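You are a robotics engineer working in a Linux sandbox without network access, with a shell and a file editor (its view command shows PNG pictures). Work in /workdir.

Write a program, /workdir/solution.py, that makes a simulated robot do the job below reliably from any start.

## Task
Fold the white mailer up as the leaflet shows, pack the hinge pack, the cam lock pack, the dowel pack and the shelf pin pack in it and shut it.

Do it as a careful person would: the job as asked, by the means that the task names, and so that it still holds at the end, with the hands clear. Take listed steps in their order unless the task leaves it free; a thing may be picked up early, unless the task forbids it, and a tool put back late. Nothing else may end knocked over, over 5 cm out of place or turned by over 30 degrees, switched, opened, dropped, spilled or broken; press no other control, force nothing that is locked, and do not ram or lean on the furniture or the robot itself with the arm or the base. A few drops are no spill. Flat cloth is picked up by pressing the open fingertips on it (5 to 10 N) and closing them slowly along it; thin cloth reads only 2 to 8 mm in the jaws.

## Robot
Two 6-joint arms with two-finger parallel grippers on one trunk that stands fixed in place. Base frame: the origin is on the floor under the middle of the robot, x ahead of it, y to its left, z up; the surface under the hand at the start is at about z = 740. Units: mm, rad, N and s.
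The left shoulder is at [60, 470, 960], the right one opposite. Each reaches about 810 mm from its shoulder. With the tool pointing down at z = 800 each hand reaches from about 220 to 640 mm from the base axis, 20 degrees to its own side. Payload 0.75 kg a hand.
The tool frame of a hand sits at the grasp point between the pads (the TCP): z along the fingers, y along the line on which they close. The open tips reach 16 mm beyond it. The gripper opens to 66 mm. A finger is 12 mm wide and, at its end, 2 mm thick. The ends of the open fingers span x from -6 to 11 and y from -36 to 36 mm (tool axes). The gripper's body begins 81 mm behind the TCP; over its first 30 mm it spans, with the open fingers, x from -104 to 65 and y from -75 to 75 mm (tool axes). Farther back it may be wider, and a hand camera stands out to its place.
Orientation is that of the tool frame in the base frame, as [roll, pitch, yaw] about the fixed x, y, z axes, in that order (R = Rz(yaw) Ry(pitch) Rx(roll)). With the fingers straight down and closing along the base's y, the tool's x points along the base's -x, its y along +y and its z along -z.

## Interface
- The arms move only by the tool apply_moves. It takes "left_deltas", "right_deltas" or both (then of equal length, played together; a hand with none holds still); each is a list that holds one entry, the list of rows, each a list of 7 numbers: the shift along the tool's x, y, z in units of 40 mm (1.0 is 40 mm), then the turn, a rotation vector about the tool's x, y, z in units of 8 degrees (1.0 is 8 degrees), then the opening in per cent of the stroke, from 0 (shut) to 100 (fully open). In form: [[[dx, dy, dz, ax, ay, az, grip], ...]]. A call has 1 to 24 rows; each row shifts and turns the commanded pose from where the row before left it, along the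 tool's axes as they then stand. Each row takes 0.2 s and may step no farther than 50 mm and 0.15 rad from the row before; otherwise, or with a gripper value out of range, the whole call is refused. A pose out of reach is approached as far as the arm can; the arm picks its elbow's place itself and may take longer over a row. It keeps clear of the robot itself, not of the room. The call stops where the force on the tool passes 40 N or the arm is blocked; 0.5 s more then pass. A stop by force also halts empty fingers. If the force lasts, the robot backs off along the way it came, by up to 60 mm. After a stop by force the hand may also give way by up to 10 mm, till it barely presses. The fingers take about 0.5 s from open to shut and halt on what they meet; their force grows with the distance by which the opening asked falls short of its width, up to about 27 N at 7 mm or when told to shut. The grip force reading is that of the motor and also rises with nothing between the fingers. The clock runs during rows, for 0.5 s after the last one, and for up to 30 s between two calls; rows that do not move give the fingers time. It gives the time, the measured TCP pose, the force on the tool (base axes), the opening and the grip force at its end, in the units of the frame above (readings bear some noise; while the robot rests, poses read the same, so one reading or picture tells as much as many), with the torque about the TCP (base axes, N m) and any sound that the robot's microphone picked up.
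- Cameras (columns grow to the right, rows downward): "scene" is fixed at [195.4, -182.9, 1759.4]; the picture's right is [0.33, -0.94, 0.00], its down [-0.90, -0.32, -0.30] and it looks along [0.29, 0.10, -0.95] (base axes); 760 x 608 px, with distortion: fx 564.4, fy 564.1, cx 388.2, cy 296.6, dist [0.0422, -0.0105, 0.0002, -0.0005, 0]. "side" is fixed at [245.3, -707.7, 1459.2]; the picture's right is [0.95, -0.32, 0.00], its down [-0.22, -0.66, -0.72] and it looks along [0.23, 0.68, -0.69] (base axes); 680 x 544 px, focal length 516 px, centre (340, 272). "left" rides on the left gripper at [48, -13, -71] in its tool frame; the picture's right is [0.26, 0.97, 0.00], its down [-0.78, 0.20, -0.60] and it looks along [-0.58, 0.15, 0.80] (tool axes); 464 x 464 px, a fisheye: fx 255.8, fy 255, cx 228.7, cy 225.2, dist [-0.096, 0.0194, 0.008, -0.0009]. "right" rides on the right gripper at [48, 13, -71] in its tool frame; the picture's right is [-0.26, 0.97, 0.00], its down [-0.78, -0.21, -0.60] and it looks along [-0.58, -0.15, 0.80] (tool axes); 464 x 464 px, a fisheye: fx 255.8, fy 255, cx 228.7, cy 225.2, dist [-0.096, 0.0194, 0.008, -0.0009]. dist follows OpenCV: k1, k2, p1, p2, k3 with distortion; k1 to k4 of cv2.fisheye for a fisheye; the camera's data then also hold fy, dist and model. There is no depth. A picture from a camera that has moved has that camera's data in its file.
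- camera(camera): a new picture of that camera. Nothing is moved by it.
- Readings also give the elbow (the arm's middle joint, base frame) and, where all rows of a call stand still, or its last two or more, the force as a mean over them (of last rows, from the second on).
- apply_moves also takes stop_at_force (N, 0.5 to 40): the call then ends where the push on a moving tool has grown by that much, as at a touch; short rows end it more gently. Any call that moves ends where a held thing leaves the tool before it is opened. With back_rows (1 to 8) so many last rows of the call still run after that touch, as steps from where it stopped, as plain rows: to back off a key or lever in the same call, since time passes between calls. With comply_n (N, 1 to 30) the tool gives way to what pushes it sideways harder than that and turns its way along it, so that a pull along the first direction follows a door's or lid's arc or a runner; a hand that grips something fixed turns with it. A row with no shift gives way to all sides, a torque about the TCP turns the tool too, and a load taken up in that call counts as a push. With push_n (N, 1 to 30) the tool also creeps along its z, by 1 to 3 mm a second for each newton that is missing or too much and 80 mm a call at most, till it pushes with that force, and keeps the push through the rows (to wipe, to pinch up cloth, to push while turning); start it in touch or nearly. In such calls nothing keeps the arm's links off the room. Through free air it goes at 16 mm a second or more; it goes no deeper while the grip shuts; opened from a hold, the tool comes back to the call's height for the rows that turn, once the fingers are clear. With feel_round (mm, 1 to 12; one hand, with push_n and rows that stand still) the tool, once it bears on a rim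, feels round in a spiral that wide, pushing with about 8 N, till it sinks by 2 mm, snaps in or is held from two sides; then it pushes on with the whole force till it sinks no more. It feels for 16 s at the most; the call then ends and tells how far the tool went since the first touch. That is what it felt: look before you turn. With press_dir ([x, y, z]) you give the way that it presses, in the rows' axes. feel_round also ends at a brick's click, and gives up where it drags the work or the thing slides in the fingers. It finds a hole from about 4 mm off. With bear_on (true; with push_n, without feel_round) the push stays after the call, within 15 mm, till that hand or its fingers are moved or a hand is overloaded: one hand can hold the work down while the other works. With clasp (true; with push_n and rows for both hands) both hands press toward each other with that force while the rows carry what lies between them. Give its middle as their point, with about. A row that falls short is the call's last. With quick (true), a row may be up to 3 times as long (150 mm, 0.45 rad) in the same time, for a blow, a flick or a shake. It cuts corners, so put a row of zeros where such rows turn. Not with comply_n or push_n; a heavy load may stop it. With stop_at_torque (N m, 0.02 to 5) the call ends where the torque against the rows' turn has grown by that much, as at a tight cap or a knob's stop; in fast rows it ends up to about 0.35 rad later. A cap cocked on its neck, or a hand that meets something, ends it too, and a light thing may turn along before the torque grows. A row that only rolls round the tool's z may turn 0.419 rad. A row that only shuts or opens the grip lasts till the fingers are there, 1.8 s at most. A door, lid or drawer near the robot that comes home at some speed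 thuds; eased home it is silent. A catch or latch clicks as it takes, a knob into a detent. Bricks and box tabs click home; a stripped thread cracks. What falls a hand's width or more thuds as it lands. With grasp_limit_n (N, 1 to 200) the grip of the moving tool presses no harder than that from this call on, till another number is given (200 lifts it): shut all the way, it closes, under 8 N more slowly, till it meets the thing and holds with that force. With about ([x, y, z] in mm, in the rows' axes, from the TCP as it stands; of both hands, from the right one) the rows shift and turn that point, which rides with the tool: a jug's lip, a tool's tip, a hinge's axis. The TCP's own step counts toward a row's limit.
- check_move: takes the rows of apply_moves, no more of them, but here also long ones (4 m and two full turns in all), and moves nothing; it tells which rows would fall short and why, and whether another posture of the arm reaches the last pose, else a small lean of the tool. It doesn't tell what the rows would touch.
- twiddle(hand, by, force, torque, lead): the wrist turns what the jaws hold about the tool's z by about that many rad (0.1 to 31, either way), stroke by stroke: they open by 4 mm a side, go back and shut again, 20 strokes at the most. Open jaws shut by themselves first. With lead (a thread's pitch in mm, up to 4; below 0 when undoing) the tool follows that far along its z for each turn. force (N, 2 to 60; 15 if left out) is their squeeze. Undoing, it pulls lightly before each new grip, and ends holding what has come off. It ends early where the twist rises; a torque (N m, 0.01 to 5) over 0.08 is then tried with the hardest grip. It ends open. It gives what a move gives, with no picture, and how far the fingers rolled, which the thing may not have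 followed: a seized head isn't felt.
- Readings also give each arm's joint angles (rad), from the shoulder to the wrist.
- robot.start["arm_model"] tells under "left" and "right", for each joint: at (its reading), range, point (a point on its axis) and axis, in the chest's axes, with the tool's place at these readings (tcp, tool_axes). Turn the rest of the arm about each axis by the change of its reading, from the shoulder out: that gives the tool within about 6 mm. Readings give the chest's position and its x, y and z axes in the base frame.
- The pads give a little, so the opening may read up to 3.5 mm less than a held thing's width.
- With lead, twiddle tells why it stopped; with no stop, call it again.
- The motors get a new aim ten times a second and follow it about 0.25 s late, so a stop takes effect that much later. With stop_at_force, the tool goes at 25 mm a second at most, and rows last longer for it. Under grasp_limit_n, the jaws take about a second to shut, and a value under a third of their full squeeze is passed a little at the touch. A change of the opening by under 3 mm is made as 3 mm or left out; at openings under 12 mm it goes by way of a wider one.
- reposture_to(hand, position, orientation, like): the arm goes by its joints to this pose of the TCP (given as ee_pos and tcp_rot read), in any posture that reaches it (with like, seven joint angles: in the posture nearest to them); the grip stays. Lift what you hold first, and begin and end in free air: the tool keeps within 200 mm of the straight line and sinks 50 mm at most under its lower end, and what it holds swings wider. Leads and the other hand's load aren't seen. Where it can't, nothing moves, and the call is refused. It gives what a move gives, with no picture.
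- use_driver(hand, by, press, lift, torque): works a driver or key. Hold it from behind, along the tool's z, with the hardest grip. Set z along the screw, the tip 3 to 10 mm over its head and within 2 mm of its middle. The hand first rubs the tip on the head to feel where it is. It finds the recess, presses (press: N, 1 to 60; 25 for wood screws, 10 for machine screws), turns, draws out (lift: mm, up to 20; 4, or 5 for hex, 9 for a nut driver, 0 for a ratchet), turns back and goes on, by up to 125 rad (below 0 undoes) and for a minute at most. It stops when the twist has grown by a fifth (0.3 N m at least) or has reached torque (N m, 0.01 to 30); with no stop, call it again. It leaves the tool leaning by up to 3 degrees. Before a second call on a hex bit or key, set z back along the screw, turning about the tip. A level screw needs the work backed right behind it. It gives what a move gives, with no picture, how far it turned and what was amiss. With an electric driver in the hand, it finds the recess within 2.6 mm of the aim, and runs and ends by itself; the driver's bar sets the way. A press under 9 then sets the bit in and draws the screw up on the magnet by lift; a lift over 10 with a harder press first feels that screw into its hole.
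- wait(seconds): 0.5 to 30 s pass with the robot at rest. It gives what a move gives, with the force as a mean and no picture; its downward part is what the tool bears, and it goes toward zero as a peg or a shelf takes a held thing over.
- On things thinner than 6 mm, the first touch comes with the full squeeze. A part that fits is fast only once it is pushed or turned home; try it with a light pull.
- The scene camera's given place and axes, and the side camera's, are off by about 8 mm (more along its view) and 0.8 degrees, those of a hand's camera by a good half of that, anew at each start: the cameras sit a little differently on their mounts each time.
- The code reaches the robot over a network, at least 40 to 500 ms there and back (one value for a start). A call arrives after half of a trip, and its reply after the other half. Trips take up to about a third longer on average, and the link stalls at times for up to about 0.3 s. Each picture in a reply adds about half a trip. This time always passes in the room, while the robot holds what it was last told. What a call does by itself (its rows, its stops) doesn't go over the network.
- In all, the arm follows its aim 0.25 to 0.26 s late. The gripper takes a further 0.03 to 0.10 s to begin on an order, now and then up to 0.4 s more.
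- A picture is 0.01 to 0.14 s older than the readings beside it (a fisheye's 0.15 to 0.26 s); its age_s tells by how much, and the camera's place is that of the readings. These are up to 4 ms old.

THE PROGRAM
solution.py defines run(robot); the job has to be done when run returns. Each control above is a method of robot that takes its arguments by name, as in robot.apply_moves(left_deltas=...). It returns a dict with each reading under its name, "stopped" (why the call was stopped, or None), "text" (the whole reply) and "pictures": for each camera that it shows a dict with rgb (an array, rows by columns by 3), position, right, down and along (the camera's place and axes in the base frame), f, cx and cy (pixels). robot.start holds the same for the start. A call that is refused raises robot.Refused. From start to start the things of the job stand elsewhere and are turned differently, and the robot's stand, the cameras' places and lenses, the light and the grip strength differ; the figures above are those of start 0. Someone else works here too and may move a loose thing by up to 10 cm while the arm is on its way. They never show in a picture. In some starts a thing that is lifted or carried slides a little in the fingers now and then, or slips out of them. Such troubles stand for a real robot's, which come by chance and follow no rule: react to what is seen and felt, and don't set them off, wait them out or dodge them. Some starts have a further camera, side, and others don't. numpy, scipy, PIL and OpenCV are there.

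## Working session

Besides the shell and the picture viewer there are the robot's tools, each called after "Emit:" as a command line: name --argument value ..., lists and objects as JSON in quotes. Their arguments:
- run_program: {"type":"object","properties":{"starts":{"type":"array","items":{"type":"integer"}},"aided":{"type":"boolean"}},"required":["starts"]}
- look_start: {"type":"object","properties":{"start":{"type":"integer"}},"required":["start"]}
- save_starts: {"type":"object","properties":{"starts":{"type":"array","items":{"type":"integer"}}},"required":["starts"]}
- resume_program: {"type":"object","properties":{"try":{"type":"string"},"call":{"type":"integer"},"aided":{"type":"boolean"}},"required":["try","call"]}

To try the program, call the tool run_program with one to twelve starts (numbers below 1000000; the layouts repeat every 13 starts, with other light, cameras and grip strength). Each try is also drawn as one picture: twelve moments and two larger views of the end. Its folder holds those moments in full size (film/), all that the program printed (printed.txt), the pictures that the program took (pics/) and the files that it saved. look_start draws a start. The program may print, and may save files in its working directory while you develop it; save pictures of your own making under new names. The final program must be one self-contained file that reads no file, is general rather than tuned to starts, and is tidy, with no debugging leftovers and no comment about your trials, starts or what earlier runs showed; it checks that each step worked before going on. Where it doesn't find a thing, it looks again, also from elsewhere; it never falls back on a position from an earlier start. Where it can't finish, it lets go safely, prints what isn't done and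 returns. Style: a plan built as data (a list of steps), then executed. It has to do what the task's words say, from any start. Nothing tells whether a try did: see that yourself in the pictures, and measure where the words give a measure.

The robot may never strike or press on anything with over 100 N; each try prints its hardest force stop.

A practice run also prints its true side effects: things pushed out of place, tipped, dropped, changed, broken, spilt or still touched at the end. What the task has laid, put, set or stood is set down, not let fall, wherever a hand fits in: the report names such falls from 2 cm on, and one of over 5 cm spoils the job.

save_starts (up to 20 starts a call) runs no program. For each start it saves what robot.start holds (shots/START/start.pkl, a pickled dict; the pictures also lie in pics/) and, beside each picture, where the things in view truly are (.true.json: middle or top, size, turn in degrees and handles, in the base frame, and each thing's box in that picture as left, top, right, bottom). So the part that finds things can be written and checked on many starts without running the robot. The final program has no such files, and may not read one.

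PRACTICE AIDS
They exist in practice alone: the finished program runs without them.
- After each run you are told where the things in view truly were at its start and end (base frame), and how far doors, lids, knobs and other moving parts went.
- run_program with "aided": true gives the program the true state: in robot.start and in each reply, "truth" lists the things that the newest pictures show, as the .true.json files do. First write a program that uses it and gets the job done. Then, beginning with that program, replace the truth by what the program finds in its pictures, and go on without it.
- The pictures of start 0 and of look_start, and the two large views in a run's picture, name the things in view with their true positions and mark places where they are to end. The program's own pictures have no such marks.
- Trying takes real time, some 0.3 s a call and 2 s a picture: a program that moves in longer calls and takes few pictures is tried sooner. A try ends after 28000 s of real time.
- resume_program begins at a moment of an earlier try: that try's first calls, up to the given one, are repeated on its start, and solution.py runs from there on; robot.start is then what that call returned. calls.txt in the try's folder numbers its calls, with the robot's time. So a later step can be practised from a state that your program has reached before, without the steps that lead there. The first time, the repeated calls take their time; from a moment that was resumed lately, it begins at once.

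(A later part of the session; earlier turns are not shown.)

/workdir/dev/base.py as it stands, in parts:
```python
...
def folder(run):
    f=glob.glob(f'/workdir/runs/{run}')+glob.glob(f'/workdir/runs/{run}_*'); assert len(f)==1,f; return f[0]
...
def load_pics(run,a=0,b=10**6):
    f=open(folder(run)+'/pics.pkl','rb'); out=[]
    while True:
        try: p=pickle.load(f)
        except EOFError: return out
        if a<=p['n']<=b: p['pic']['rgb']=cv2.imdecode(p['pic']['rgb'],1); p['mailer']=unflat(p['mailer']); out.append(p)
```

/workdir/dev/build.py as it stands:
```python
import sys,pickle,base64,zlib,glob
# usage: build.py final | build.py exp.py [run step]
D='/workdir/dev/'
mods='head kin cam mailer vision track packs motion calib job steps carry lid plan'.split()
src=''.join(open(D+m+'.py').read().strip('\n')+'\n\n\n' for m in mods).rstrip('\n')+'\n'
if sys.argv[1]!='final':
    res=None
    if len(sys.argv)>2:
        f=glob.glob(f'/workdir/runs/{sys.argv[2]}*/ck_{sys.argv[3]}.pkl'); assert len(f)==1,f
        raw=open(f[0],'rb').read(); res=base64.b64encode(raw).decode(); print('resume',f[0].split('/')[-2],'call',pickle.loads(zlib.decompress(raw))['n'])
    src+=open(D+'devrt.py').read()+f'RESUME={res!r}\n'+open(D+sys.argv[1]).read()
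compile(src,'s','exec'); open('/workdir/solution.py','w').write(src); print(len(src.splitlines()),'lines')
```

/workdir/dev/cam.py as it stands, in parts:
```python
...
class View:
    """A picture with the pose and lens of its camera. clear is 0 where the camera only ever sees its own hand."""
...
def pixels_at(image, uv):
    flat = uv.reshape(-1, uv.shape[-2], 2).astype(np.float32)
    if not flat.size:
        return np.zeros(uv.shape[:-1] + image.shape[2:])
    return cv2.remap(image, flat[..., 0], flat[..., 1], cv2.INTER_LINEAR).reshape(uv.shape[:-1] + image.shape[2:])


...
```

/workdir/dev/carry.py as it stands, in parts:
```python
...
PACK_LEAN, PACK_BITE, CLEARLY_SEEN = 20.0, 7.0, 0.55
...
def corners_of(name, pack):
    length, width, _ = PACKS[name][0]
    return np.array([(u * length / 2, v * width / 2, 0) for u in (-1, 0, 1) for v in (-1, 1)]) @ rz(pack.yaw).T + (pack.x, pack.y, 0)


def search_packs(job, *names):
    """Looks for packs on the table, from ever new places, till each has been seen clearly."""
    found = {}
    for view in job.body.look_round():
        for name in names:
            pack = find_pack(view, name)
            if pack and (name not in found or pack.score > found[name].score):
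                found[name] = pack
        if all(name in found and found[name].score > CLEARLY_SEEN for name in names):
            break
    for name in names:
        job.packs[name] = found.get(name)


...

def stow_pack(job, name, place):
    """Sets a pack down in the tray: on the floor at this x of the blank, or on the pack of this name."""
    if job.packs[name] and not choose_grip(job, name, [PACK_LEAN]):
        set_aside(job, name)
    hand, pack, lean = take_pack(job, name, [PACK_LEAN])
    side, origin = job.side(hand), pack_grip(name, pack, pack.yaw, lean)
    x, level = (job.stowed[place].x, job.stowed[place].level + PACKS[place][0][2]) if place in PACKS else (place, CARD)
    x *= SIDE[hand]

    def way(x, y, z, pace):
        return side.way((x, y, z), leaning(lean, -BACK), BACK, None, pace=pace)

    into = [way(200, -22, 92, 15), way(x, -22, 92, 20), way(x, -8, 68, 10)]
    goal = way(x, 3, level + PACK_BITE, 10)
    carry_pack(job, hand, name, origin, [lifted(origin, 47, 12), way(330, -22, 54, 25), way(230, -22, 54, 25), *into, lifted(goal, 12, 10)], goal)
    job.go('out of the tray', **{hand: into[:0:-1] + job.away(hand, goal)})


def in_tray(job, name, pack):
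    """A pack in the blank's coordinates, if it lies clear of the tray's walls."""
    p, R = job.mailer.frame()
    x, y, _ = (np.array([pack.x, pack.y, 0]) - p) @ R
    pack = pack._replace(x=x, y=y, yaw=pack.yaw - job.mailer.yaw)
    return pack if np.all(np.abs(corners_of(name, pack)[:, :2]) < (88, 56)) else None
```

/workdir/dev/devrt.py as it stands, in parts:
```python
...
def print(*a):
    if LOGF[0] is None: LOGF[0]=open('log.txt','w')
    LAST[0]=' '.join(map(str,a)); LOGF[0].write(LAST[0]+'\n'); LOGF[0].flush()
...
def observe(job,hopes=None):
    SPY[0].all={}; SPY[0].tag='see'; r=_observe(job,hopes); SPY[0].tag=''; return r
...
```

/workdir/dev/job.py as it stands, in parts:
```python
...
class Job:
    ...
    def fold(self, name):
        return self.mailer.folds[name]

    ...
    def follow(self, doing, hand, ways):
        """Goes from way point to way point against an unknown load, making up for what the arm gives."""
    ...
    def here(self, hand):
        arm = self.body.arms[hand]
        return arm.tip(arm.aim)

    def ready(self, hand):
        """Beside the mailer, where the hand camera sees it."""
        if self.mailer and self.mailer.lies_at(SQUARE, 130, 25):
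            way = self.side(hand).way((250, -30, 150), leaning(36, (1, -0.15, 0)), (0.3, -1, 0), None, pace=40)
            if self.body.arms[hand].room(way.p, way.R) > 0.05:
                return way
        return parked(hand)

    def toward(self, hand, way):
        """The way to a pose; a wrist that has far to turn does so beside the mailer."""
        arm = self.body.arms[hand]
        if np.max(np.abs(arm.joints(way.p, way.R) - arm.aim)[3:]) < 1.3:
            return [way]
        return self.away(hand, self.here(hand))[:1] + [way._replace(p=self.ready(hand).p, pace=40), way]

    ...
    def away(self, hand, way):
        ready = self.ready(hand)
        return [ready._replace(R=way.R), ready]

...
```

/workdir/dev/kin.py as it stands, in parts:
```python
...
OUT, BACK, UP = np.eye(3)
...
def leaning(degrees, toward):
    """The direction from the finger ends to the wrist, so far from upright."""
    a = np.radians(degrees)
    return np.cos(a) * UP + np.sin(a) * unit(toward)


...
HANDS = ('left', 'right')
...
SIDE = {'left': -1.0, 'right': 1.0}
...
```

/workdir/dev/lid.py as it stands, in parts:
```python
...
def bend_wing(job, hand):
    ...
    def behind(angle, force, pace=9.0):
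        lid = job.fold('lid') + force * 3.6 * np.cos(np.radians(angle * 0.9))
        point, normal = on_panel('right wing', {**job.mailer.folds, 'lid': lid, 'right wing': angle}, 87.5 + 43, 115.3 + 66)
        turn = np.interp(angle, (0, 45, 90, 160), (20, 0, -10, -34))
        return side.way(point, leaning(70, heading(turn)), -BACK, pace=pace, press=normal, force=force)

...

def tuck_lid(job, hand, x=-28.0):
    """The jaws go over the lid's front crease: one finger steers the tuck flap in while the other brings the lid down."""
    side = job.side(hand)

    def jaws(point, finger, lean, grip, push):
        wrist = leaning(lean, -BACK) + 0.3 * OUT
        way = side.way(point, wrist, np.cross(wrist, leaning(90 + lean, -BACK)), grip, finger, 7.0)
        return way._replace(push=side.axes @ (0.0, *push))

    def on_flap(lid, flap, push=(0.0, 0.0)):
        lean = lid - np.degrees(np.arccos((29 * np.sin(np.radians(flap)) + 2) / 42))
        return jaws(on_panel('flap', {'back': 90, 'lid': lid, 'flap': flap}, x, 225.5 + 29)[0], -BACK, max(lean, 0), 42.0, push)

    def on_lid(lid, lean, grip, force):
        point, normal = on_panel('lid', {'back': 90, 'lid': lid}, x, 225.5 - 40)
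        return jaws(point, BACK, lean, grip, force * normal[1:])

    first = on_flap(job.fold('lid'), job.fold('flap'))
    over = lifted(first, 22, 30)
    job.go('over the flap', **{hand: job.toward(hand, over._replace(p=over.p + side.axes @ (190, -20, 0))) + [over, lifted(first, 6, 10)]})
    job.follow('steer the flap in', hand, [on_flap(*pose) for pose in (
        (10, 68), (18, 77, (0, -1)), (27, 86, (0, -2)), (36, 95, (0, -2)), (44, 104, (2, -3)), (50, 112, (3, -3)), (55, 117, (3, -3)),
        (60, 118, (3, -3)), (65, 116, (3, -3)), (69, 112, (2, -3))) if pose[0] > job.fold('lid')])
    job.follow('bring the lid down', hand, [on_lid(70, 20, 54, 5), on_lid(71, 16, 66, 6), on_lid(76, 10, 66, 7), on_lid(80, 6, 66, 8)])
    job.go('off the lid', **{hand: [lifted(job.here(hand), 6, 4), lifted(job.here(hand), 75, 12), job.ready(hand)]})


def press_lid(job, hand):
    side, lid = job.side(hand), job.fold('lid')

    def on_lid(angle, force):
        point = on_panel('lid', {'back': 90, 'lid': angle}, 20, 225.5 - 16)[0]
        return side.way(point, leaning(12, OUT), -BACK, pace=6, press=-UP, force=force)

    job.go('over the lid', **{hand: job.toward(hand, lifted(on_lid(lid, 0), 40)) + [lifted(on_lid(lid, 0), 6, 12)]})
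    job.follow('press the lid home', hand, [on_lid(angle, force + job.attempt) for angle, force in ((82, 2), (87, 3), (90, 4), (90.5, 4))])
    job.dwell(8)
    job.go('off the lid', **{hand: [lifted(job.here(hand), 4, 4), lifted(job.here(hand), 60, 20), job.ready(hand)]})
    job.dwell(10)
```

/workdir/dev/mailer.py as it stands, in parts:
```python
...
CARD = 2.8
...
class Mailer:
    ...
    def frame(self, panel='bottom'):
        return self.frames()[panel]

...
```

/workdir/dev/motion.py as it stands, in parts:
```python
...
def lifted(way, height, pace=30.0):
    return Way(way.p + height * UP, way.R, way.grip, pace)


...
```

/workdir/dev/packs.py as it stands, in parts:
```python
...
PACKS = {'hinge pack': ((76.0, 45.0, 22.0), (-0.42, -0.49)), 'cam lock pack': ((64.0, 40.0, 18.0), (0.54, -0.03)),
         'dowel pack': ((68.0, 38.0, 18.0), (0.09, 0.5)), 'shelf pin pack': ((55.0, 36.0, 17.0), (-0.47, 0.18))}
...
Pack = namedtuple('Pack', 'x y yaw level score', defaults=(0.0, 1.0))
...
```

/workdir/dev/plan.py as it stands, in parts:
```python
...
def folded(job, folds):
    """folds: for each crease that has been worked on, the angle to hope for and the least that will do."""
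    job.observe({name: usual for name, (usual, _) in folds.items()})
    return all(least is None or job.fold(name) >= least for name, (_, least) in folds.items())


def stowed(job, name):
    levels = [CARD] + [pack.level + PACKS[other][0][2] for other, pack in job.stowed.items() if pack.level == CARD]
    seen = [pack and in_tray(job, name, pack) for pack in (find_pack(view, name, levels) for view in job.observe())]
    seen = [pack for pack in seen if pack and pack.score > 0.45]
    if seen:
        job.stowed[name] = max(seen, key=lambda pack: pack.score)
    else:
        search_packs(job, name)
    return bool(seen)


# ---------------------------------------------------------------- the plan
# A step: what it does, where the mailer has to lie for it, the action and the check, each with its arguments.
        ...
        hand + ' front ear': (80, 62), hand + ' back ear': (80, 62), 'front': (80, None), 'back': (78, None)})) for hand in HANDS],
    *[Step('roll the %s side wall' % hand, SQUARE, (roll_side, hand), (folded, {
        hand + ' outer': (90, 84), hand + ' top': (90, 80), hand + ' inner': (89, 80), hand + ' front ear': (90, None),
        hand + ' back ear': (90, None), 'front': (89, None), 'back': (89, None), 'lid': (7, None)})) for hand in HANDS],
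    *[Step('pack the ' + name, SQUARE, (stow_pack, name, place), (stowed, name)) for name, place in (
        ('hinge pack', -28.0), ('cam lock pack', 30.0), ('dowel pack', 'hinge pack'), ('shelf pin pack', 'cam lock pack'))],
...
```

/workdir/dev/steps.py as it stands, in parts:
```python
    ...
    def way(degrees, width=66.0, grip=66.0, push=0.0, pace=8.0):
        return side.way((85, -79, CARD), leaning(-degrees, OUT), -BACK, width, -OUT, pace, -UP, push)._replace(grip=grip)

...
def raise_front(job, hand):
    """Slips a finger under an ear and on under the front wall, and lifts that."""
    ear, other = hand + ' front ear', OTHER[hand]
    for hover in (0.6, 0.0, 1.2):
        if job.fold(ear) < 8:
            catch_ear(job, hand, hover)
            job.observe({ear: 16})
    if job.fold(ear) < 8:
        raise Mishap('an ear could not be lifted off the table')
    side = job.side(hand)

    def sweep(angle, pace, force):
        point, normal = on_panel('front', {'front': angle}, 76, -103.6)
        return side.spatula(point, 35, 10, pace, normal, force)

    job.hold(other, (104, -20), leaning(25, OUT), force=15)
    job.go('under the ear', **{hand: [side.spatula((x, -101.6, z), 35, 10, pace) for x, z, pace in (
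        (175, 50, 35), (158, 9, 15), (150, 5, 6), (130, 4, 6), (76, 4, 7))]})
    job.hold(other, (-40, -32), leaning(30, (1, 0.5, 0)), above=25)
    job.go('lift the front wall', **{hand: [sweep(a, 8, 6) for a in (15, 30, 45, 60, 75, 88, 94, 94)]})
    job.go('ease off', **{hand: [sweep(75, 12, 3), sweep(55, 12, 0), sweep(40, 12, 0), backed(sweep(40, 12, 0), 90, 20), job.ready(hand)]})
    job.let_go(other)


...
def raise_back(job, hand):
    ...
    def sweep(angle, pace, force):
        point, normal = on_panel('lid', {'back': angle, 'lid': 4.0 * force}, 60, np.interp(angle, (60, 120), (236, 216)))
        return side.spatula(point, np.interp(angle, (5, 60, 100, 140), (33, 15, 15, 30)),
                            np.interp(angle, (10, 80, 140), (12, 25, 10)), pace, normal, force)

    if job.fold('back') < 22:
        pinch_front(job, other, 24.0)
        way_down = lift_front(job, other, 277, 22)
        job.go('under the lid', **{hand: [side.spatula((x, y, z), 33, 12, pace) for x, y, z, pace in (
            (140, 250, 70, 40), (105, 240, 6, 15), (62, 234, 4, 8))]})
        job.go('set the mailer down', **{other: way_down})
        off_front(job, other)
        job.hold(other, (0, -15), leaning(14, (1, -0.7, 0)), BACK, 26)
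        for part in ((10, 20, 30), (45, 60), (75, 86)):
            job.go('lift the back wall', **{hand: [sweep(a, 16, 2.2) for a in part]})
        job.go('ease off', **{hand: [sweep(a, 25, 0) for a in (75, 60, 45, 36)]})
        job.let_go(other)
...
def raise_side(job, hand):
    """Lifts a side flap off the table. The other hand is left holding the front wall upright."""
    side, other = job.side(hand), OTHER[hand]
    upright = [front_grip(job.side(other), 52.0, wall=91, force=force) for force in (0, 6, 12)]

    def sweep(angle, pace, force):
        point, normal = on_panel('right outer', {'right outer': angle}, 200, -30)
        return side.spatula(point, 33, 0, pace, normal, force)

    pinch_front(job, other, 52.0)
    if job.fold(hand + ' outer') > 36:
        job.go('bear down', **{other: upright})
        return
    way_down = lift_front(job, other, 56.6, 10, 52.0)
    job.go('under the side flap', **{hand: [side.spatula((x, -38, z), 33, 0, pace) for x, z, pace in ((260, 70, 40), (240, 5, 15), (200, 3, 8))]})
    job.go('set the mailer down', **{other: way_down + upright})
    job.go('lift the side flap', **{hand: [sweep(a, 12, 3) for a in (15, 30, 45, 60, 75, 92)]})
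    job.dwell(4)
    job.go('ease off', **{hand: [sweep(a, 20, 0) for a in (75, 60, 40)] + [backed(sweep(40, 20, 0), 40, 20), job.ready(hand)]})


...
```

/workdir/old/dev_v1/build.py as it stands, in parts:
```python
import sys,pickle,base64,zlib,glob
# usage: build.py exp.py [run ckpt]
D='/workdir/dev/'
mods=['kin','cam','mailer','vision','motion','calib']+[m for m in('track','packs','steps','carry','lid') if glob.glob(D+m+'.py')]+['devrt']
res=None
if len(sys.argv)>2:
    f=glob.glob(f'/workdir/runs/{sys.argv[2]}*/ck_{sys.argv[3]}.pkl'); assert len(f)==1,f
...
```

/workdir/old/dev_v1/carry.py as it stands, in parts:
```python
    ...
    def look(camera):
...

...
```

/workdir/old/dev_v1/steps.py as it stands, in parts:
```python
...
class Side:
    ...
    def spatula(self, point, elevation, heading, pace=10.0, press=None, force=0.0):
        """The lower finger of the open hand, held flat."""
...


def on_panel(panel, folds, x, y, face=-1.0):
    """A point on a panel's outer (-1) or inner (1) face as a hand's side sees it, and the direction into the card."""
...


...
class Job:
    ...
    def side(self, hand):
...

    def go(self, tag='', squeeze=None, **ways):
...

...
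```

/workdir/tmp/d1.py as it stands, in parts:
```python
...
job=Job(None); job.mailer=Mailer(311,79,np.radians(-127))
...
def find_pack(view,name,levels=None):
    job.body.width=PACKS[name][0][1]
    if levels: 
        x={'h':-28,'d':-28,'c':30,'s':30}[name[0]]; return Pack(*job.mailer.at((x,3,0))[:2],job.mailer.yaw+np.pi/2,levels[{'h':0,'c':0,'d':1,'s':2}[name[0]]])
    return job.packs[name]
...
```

```bash
cd /workdir; for s in 1 9 6 0; do echo == $s; grep -h -E "bend the wing|behind the wing" runs/066_start$s/log.txt | sed -E 's/ (back|front|lbe|rbe|lfe|rfe|li|ri|lo|ro|lt|rt)=[0-9]+//g' | cut -c1-150 | head -8; done; grep -h -E "under the (side flap|lid|ear)" runs/066_*/log.txt | cut -c1-75 | sort -k2,5 | head -40
```

```text
== 1
368 behind the wing | l [-124   75  127] e[-1  1 -1] F[-0  2  2] o0  M[361 12 741] -91 t0 lid=7
371 bend the wing | l [-54  44 126] e[-4  7 -0] F[-3 -4  2] o0  M[362 12 741] -91 t0 lid=5
384 behind the wing | l [-125   76  123] e[-1  1 -5] F[-1  1  2] o0  M[361 12 741] -92 t0 lid=6
387 bend the wing | l [-52  48 126] e[-3  5 -1] F[-4 -4  2] o0  M[361 12 741] -92 t0 lid=3
400 behind the wing | l [-126   75  125] e[-2  0 -3] F[1 2 2] o0  M[360 12 741] -92 t0 lid=7
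403 bend the wing | l [-52  54 126] e[-5  7 -1] F[-3 -4  3] o0  M[360 12 741] -92 t0
416 behind the wing | l [-125   77  123] e[-1  0 -4] F[-1  2  2] o0  M[360 12 741] -92 t0 lid=5
419 bend the wing | l [-50  61 124] e[-4  9 -3] F[-4 -4  3] o0  M[360 12 741] -92 t0 lw=172 lid=-9
== 9
299 behind the wing | l [-122   74  130] e[1 1 1] F[-2 -3  1] o0  M[368 -3 741] -89 t0
302 bend the wing | l [-53  42 127] e[-3  6  1] F[-5 -3  1] o0  M[367 -3 741] -89 t0 lw=159
331 behind the wing | r [125  68 127] e[ 2 -4 -2] F[0 1 1] o0  M[371 -4 741] -89 t0 lw=95
334 bend the wing | r [ 55  40 129] e[4 5 3] F[ 2 -2  2] o0  M[371 -4 741] -89 t0 lid=8 flap=50
347 behind the wing | r [122  67 129] e[-0 -5 -1] F[0 0 1] o0  M[372 -5 741] -89 t0 lw=95
350 bend the wing | r [ 54  41 128] e[5 5 2] F[ 4 -3  2] o0  M[372 -5 741] -89 t0 lid=7 flap=50
363 behind the wing | r [125  66 128] e[ 2 -5 -1] F[-0  1  2] o0  M[373 -5 741] -89 t0 lw=95
366 bend the wing | r [ 52  47 128] e[5 5 2] F[ 3 -3  2] o0  M[373 -5 741] -89 t0 lid=5 rw=2 flap=50
== 6
347 behind the wing | l [-123   74  127] e[-0 -1 -2] F[-0  2  1] o0  M[364 6 741] -89 t0
350 bend the wing | l [-52  44 129] e[-2  6  2] F[-4 -4  3] o0  M[364 6 741] -89 t0 lw=160
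379 behind the wing | r [122  76 131] e[-1  1  3] F[0 0 1] o0  M[366 6 741] -89 t0 lw=96
382 bend the wing | r [ 52  45 131] e[2 6 4] F[ 4 -5  1] o0  M[366 6 741] -89 t0 rw=160 flap=52
== 0
126 under the ear | l [ -61 -101   26] e[-2  4 -2] F[-4 -4  2] o60  M[346 -
79 under the ear | l [ -62 -102   28] e[-3  2 -1] F[-4 -2  2] o60  M[340 4 
85 under the ear | l [ -62 -106   27] e[-3 -1 -1] F[-3 -3  2] o60  M[344 -1
87 under the ear | l [ -62 -103   27] e[-3  1 -1] F[-3 -3  1] o60  M[349 -2
87 under the ear | l [-65 -95  26] e[-6  9 -3] F[-7 -5  6] o60  M[351 1 747
92 under the ear | l [ -60 -102   27] e[-1  2 -1] F[-3 -2  2] o60  M[345 -6
93 under the ear | l [ -62 -102   28] e[-3  3 -0] F[-3 -2  3] o60  M[347 -5
99 under the ear | l [ -62 -102   27] e[-3  2 -1] F[-3 -2  2] o60  M[349 -1
111 under the lid | r [ 48 233  29] e[ 2  3 -0] F[ 5 -7  3] o60  M[365 0 84
119 under the lid | r [ 48 232  30] e[2 2 1] F[ 4 -6  2] o60  M[374 -10 846
119 under the lid | r [ 50 234  31] e[4 3 2] F[ 5 -4  2] o60  M[378 -14 849
124 under the lid | r [ 49 234  28] e[ 3  3 -2] F[ 4 -6  3] o60  M[367 -5 8
124 under the lid | r [ 49 235  30] e[3 4 1] F[ 5 -7  3] o60  M[373 -15 848
125 under the lid | r [ 54 234  31] e[8 4 2] F[ 5 -6  3] o60  M[370 -13 846
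131 under the lid | r [ 51 236  31] e[5 6 2] F[ 7 -8  3] o60  M[374 -16 845
165 under the lid | r [ 50 233  31] e[4 2 2] F[ 6 -4  2] o60  M[368 -11 847
183 under the side flap | l [-184  -36   28] e[-0  2 -0] F[-1 -1  3] o60  M
192 under the side flap | l [-186  -38   30] e[-2  0  2] F[-3 -2  3] o60  M
192 under the side flap | l [-198  -23   26] e[0 0 0] F[ 2  2 -0] o60  M[37
196 under the side flap | l [-183  -36   29] e[0 2 1] F[-2 -2  2] o60  M[37
197 under the side flap | l [-184  -40   28] e[-1 -2  0] F[-1 -3  2] o60  M
198 under the side flap | l [-184  -35   27] e[-1  3 -1] F[-1 -2  4] o60  M
204 under the side flap | l [-185  -38   26] e[-1  0 -2] F[-1 -2  2] o60  M
212 under the side flap | l [-202  -29   26] e[0 0 0] F[ 2  2 -0] o59  M[36
214 under the side flap | r [185 -38  26] e[ 1  0 -2] F[ 2 -2  2] o60  M[36
227 under the side flap | r [184 -39  28] e[ 1 -1 -0] F[ 2 -2  2] o60  M[37
228 under the side flap | r [184 -38  27] e[-0 -0 -1] F[ 1 -4  2] o60  M[37
232 under the side flap | l [-216  -28   26] e[0 0 0] F[ 2  3 -0] o60  M[36
232 under the side flap | r [185 -40  29] e[ 2 -2  1] F[ 2 -2  3] o60  M[37
235 under the side flap | r [186 -39  28] e[ 2 -1 -0] F[ 2 -3  3] o60  M[36
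238 under the side flap | l [-185  -33   26] e[-1  5 -2] F[-3 -3  3] o59  M
252 under the side flap | l [-195  -28   26] e[-12  10  -2] F[-15  -7  16] 
261 under the side flap | r [184 -38  29] e[ 0 -0  0] F[ 2 -2  2] o60  M[36
283 under the side flap | r [184 -38  28] e[1 0 0] F[ 2 -2  2] o60  M[362 8
Trouble while trying to roll the left side wall: under the side flap: stopp
Trouble while trying to roll the left side wall: under the side flap: stopp
Trouble while trying to roll the left side wall: under the side flap: stopp
```

```bash
cd /workdir/dev; python3 - <<'E'
def sub(f,a,b):
    s=open(f).read(); assert s.count(a)==1,(f,a,s.count(a)); open(f,'w').write(s.replace(a,b))
sub('cam.py','''    flat = uv.reshape(-1, uv.shape[-2], 2).astype(np.float32)
    if not flat.size:
        return np.zeros(uv.shape[:-1] + image.shape[2:])
''','''    if not uv.size:
        return np.zeros(uv.shape[:-1] + image.shape[2:])
    flat = uv.reshape(-1, uv.shape[-2], 2).astype(np.float32)
''')
# flat finger heights
sub('steps.py','''    job.go('under the side flap', **{hand: [side.spatula((x, -38, z), 33, 0, pace) for x, z, pace in ((260, 70, 40), (240, 5, 15), (200, 3, 8))]})''',
'''    job.go('under the side flap', **{hand: [side.spatula((x, -38, z + job.attempt), 33, 0, pace) for x, z, pace in (
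        (260, 70, 40), (240, 8, 15), (200, 7, 8))]})''')
sub('steps.py','''[side.spatula((x, -101.6, z), 35, 10, pace) for x, z, pace in (''','''[side.spatula((x, -101.6, z + job.attempt), 35, 10, pace) for x, z, pace in (''')
sub('steps.py','''[side.spatula((x, y, z), 33, 12, pace) for x, y, z, pace in (''','''[side.spatula((x, y, z + job.attempt), 33, 12, pace) for x, y, z, pace in (''')
# wing
sub('lid.py','''        point, normal = on_panel('right wing', {**job.mailer.folds, 'lid': lid, 'right wing': angle}, 87.5 + 43, 115.3 + 66)
''','''        reach = np.interp(angle, (80, 135), (32, 42))
        point, normal = on_panel('right wing', {**job.mailer.folds, 'lid': lid, 'right wing': angle}, 87.5 + reach, 115.3 + 66)
''')
# packs in the tray
sub('carry.py','''            pack = find_pack(view, name)
            if pack and (name not in found or pack.score > found[name].score):''','''            pack = find_pack(view, name)
            if pack and not in_tray(job, name, pack, 25.0) and (name not in found or pack.score > found[name].score):''')
sub('carry.py','''    x, level = (job.stowed[place].x, job.stowed[place].level + PACKS[place][0][2]) if place in PACKS else (place, CARD)
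    x *= SIDE[hand]
''','''    spot = spot_in_tray(job, place)
    x = spot.x * SIDE[hand]
''')
sub('carry.py','''    goal = way(x, 3, level + PACK_BITE, 10)''','''    goal = way(x, spot.y, spot.level + PACK_BITE, 10)''')
sub('carry.py','''def stow_pack(job, name, place):
    """Sets a pack down in the tray: on the floor at this x of the blank, or on the pack of this name."""
''','''def spot_in_tray(job, place):
    """place: on the floor at this x of the blank, or on the pack of this name."""
    if place in PACKS:
        return Pack(job.stowed[place].x, 3.0, 0.0, job.stowed[place].level + PACKS[place][0][2])
    return Pack(place, 3.0, 0.0, CARD)


def stow_pack(job, name, place):
''')
s=open('carry.py').read(); i=s.index('def in_tray'); s=s[:i].rstrip('\n')+'\n'
s=s.replace('''def search_packs(job''','''def in_tray(job, name, pack, margin=0.0):
    """A pack in the blank's coordinates, if it lies between the tray's walls."""
    p, R = job.mailer.frame()
    x, y, _ = (np.array([pack.x, pack.y, 0]) - p) @ R
    pack = pack._replace(x=x, y=y, yaw=pack.yaw - job.mailer.yaw)
    inside = np.all(np.abs(corners_of(name, pack)[:, :2]) < np.array([90, 57]) + margin)
    return pack if inside and job.fold('right inner') > 45 else None


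def search_packs(job''',1); open('carry.py','w').write(s)
sub('plan.py','''def stowed(job, name):
    levels = [CARD] + [pack.level + PACKS[other][0][2] for other, pack in job.stowed.items() if pack.level == CARD]
    seen = [pack and in_tray(job, name, pack) for pack in (find_pack(view, name, levels) for view in job.observe())]
    seen = [pack for pack in seen if pack and pack.score > 0.45]
    if seen:
        job.stowed[name] = max(seen, key=lambda pack: pack.score)
    else:
        search_packs(job, name)
    return bool(seen)
''','''def latched(job, hand):
    """The narrow top of a rolled wall hardly shows, so the folds on both sides of it are judged together."""
    wall = [hand + part for part in (' outer', ' top', ' inner', ' front ear', ' back ear')]
    job.observe({**dict.fromkeys(wall, 90), 'front': 89, 'back': 89})
    if job.fold(wall[0]) < 84 or job.fold(wall[1]) + job.fold(wall[2]) < 164:
        return False
    job.mailer = job.mailer.folded(dict.fromkeys(wall, 90.0))
    return True


def stowed(job, name, place):
    """In the tray's shade a faint match will do, if it is where the pack was set down."""
    spot = spot_in_tray(job, place)
    seen = [pack and in_tray(job, name, pack) for pack in (find_pack(view, name, {CARD, spot.level}) for view in job.observe())]
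    seen = [pack for pack in seen if pack and (pack.score > 0.45 or np.hypot(pack.x - spot.x, pack.y - spot.y) < 15)]
    if seen:
        job.stowed[name] = max(seen, key=lambda pack: pack.score)
    else:
        search_packs(job, name)
    return bool(seen)
''')
sub('plan.py','''SQUARE, (roll_side, hand), (folded, {
        hand + ' outer': (90, 84), hand + ' top': (90, 80), hand + ' inner': (89, 80), hand + ' front ear': (90, None),
        hand + ' back ear': (90, None), 'front': (89, None), 'back': (89, None), 'lid': (7, None)})) for hand in HANDS],''','''SQUARE, (roll_side, hand), (latched, hand)) for hand in HANDS],''')
sub('plan.py','(stowed, name))','(stowed, name, place))')
E
cat > /workdir/tmp/p1.py <<'E'
exec(open('/workdir/dev/base.py').read())
for run in '066_start3 066_start5 066_start7 066_start10 066_start1 066_start6 066_start9'.split():
    L=open(folder(run)+'/log.txt').read().splitlines()
    calls=[int(l.split()[0]) for l in L if 'out of the tray' in l and l[0].isdigit()][:4]
    for name,c in zip(PACKS,calls):
        P=load_pics(run,c,c+5)[:3]; out=''
        for p in P:
            v=View(p['pic'],p['pose']); lv={'h':[CARD],'c':[CARD],'d':[CARD,CARD+22],'s':[CARD,CARD+18]}[name[0]]
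            k=find_pack(v,name,lv); M=p['mailer']
            if k:
                q,R=M.frame(); x,y,_=(np.array([k.x,k.y,0])-q)@R; out+=' | %s %4.0f %3.0f l%2.0f s%.2f'%(p['cam'][0],x,y,k.level,k.score)
            else: out+=' | %s -'%p['cam'][0]
        print(run[4:],name[:5],out)
E
python3 /workdir/tmp/p1.py
```

```text
start3 hinge  | s - | l  -30   4 l 3 s0.39 | r  -30   4 l 3 s0.60
start3 cam l  | s - | l   28   2 l 3 s0.43 | r -
start3 dowel  | s  409 -139 l 3 s1.07 | l  400 -139 l 3 s0.33 | r -
start5 hinge  | s - | l  -26   2 l 3 s0.35 | r  -26   5 l 3 s0.62
start5 cam l  | s - | l   29   0 l 3 s0.40 | r -
start5 dowel  | s - | l - | r  368  89 l 3 s0.36
start7 hinge  | s  -26   2 l 3 s0.59 | l  -24   2 l 3 s0.44 | r  -26   3 l 3 s0.76
start7 cam l  | s - | l   31   3 l 3 s0.43 | r   32   3 l 3 s0.43
start7 dowel  | s  416 -37 l 3 s0.77 | l - | r -
start10 hinge  | s  -43  21 l 3 s0.33 | l  -28   5 l 3 s0.36 | r  -26   4 l 3 s0.58
start10 cam l  | s   43  14 l 3 s0.31 | l   32   3 l 3 s0.45 | r -
start10 dowel  | s  347 170 l 3 s1.07 | l  340 169 l 3 s0.42 | r -
start1 hinge  | s  -26   3 l 3 s0.36 | l  -27   3 l 3 s0.37 | r  -28   4 l 3 s0.70
start1 cam l  | s   31   7 l 3 s0.31 | l   49   6 l 3 s0.41 | r   30   6 l 3 s0.49
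start1 dowel  | s  -37   1 l 3 s0.35 | l  -27  -0 l25 s0.55 | r  -27   2 l25 s0.79
start1 shelf  | s   25   0 l 3 s0.32 | l   32   2 l21 s0.55 | r   29   2 l21 s0.69
start6 hinge  | s - | l  -26   5 l 3 s0.35 | r  -25   5 l 3 s0.72
start6 cam l  | s - | l   31   3 l 3 s0.41 | r   31   3 l 3 s0.47
start6 dowel  | s - | l  -26   1 l25 s0.70 | r  -26   3 l25 s0.79
start6 shelf  | s   31   9 l 3 s0.32 | l   48   6 l21 s0.44 | r   30   4 l21 s0.79
start9 hinge  | s  -28   5 l 3 s0.52 | l  -29   5 l 3 s0.30 | r  -29   6 l 3 s0.60
start9 cam l  | s   32   4 l 3 s0.60 | l   29   5 l 3 s0.33 | r   31   5 l 3 s0.44
start9 dowel  | s  -28  -0 l25 s0.53 | l  -28   1 l25 s0.50 | r  -25   1 l25 s0.67
start9 shelf  | s   32  -1 l21 s0.55 | l   47   2 l21 s0.39 | r   34   0 l21 s0.65
```

```bash
cd /workdir/dev; python3 - <<'E'
def sub(f,a,b):
    s=open(f).read(); assert s.count(a)==1,(f,a,s.count(a)); open(f,'w').write(s.replace(a,b))
s=open('plan.py').read(); i=s.index('def stowed'); j=s.index('# ---------------------------------------------------------------- the plan')
s=s[:i]+'''def stowed(job, name, place):
    """In the tray's shade a faint match will do, if it is where the pack was set down."""
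    spot, best = spot_in_tray(job, place), None
    for view in views_of_tray(job, spot):
        pack = find_pack(view, name, {CARD, spot.level})
        pack = pack and in_tray(job, name, pack)
        if pack and pack.score > CLEARLY_SEEN:
            best = pack
            break
        if pack and np.hypot(pack.x - spot.x, pack.y - spot.y) < 12 and (best is None or pack.score > best.score):
            best = pack
    if best is None:
        search_packs(job, name)
        return False
    job.stowed[name] = best
    return True


'''+s[j:]; open('plan.py','w').write(s)
s=open('carry.py').read()
s+='''

def views_of_tray(job, spot):
    """Pictures of the tray: from round about, then from just above a spot in it."""
    yield from job.observe()
    for hand in HANDS:
        beside, above = (job.side(hand).way((x, -25, 100), leaning(PACK_LEAN, -BACK), BACK, 50.0, pace=25)
                         for x in (200, spot.x * SIDE[hand]))
        job.go('over the tray', **{hand: job.toward(hand, beside) + [above] * 3})
        view = job.body.look(hand)
        job.go('away', **{hand: job.away(hand, beside)})
        yield view
'''
open('carry.py','w').write(s)
s=open('lid.py').read(); i=s.index('def tuck_lid'); j=s.index('def press_lid')
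s=s[:i]+'''def tuck_lid(job, hand, x=0.0):
    """The jaws go over the lid's front crease and squeeze the tuck flap under while they bring the lid down."""
    side = job.side(hand)

    def jaws(point, finger, lean, grip, push):
        wrist = leaning(lean, -BACK) + 0.3 * OUT
        way = side.way(point, wrist, np.cross(wrist, leaning(90 + lean, -BACK)), grip, finger, 7.0)
        return way._replace(push=side.axes @ (0.0, *push))

    def on_flap(lid, flap, lean, grip, push=(0.0, 0.0)):
        return jaws(on_panel('flap', {'back': 90, 'lid': lid, 'flap': flap}, x, 225.5 + 30)[0], -BACK, lean, grip, push)

    def on_lid(lid, lean, grip, force):
        point, normal = on_panel('lid', {'back': 90, 'lid': lid}, x, 225.5 - 32)
        return jaws(point, BACK, lean, grip, force * normal[1:])

    first = on_flap(job.fold('lid'), job.fold('flap'), -10, 56)
    over = lifted(first, 22, 30)
    job.go('over the flap', **{hand: job.toward(hand, over._replace(p=over.p + side.axes @ (190, -20, 0))) + [over, lifted(first, 6, 10)]})
    job.follow('steer the flap in', hand, [on_flap(*pose) for pose in (
        (10, 68, -12, 56), (18, 77, -14, 52, (0, -1)), (27, 86, -16, 46, (0, -2)), (32, 98, -9, 41, (0, -2)), (37, 110, 2, 36, (0, -3)),
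        (43, 120, 13, 32, (0, -3)), (50, 120, 20, 32, (0, -3)), (57, 120, 27, 32, (0, -3)), (63, 120, 32, 32, (0, -3)),
        (68, 118, 34, 32, (0, -3))) if pose[0] > job.fold('lid')])
    job.follow('bring the lid down', hand, [on_lid(69, 28, 42, 4), on_lid(70, 20, 54, 5), on_lid(71, 16, 66, 6), on_lid(76, 10, 66, 7), on_lid(80, 6, 66, 8)])
    job.go('off the lid', **{hand: [lifted(job.here(hand), 6, 4), lifted(job.here(hand), 75, 12), job.ready(hand)]})


'''+s[j:]; open('lid.py','w').write(s)
E
cd /workdir; sed -i "s/if levels: /if levels:\n        levels=sorted(levels)/; s/levels\[{'h':0,'c':0,'d':1,'s':2}\[name\[0\]\]\])/levels[-1],0.5)/" tmp/d1.py; python3 tmp/d1.py | sed -n '/pack the hinge/,$p' | cut -c1-170
```

```text
-- pack the hinge pack
away                   r rows  31 room 0.57(j1) step 0.21 table 162 plat  62 hands 162 body - fingers -
-- pack the cam lock pack
out of the tray        l rows  39 room 0.27(j1) step 0.22 table  75 plat  39 hands 121 body 17 lid fingers -
away                   l rows  31 room 0.56(j1) step 0.21 table 162 plat  62 hands 153 body - fingers -
-- pack the dowel pack
out of the tray        r rows  37 room 0.31(j1) step 0.21 table  96 plat  41 hands 123 body 14 lid fingers -
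away                   r rows  31 room 0.57(j1) step 0.21 table 162 plat  62 hands 162 body - fingers -
-- pack the shelf pin pack
away                   l rows  31 room 0.56(j1) step 0.21 table 162 plat  62 hands 153 body - fingers -
-- fold the left wing
-- fold the tuck flap
-- fold the right wing
-- tuck the lid in
over the flap          r rows  23 room 0.36(j1) step 0.26 table 185 plat 101 hands 182 body - fingers 2 flap
steer the flap in      r rows   7 room 0.44(j1) step 0.03 table 182 plat 128 hands 161 body 0 flap fingers 0 lid
steer the flap in      r rows   9 room 0.53(j1) step 0.03 table 178 plat 107 hands 158 body 0 flap fingers 0 flap
steer the flap in      r rows   9 room 0.61(j1) step 0.02 table 163 plat  83 hands 156 body 0 flap fingers 0 flap
bring the lid down     r rows  13 room 0.53(j4) step 0.02 table 115 plat  38 hands 153 body 1 flap fingers 6 front
bring the lid down     r rows   5 room 0.58(j4) step 0.03 table 121 plat  43 hands 153 body 0 flap fingers 9 flap
bring the lid down     r rows   7 room 0.62(j4) step 0.03 table 123 plat  44 hands 151 body 0 flap fingers 6 flap
bring the lid down     r rows   4 room 0.63(j1) step 0.03 table 123 plat  49 hands 150 body 0 flap fingers 8 flap
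off the lid            r rows  19 room 0.63(j1) step 0.09 table 126 plat  52 hands 151 body 0 flap fingers 0 flap
-- press the lid shut
[3889]
```

```bash
cd /workdir; python3 dev/build.py whole.py
```

```text
1896 lines
```

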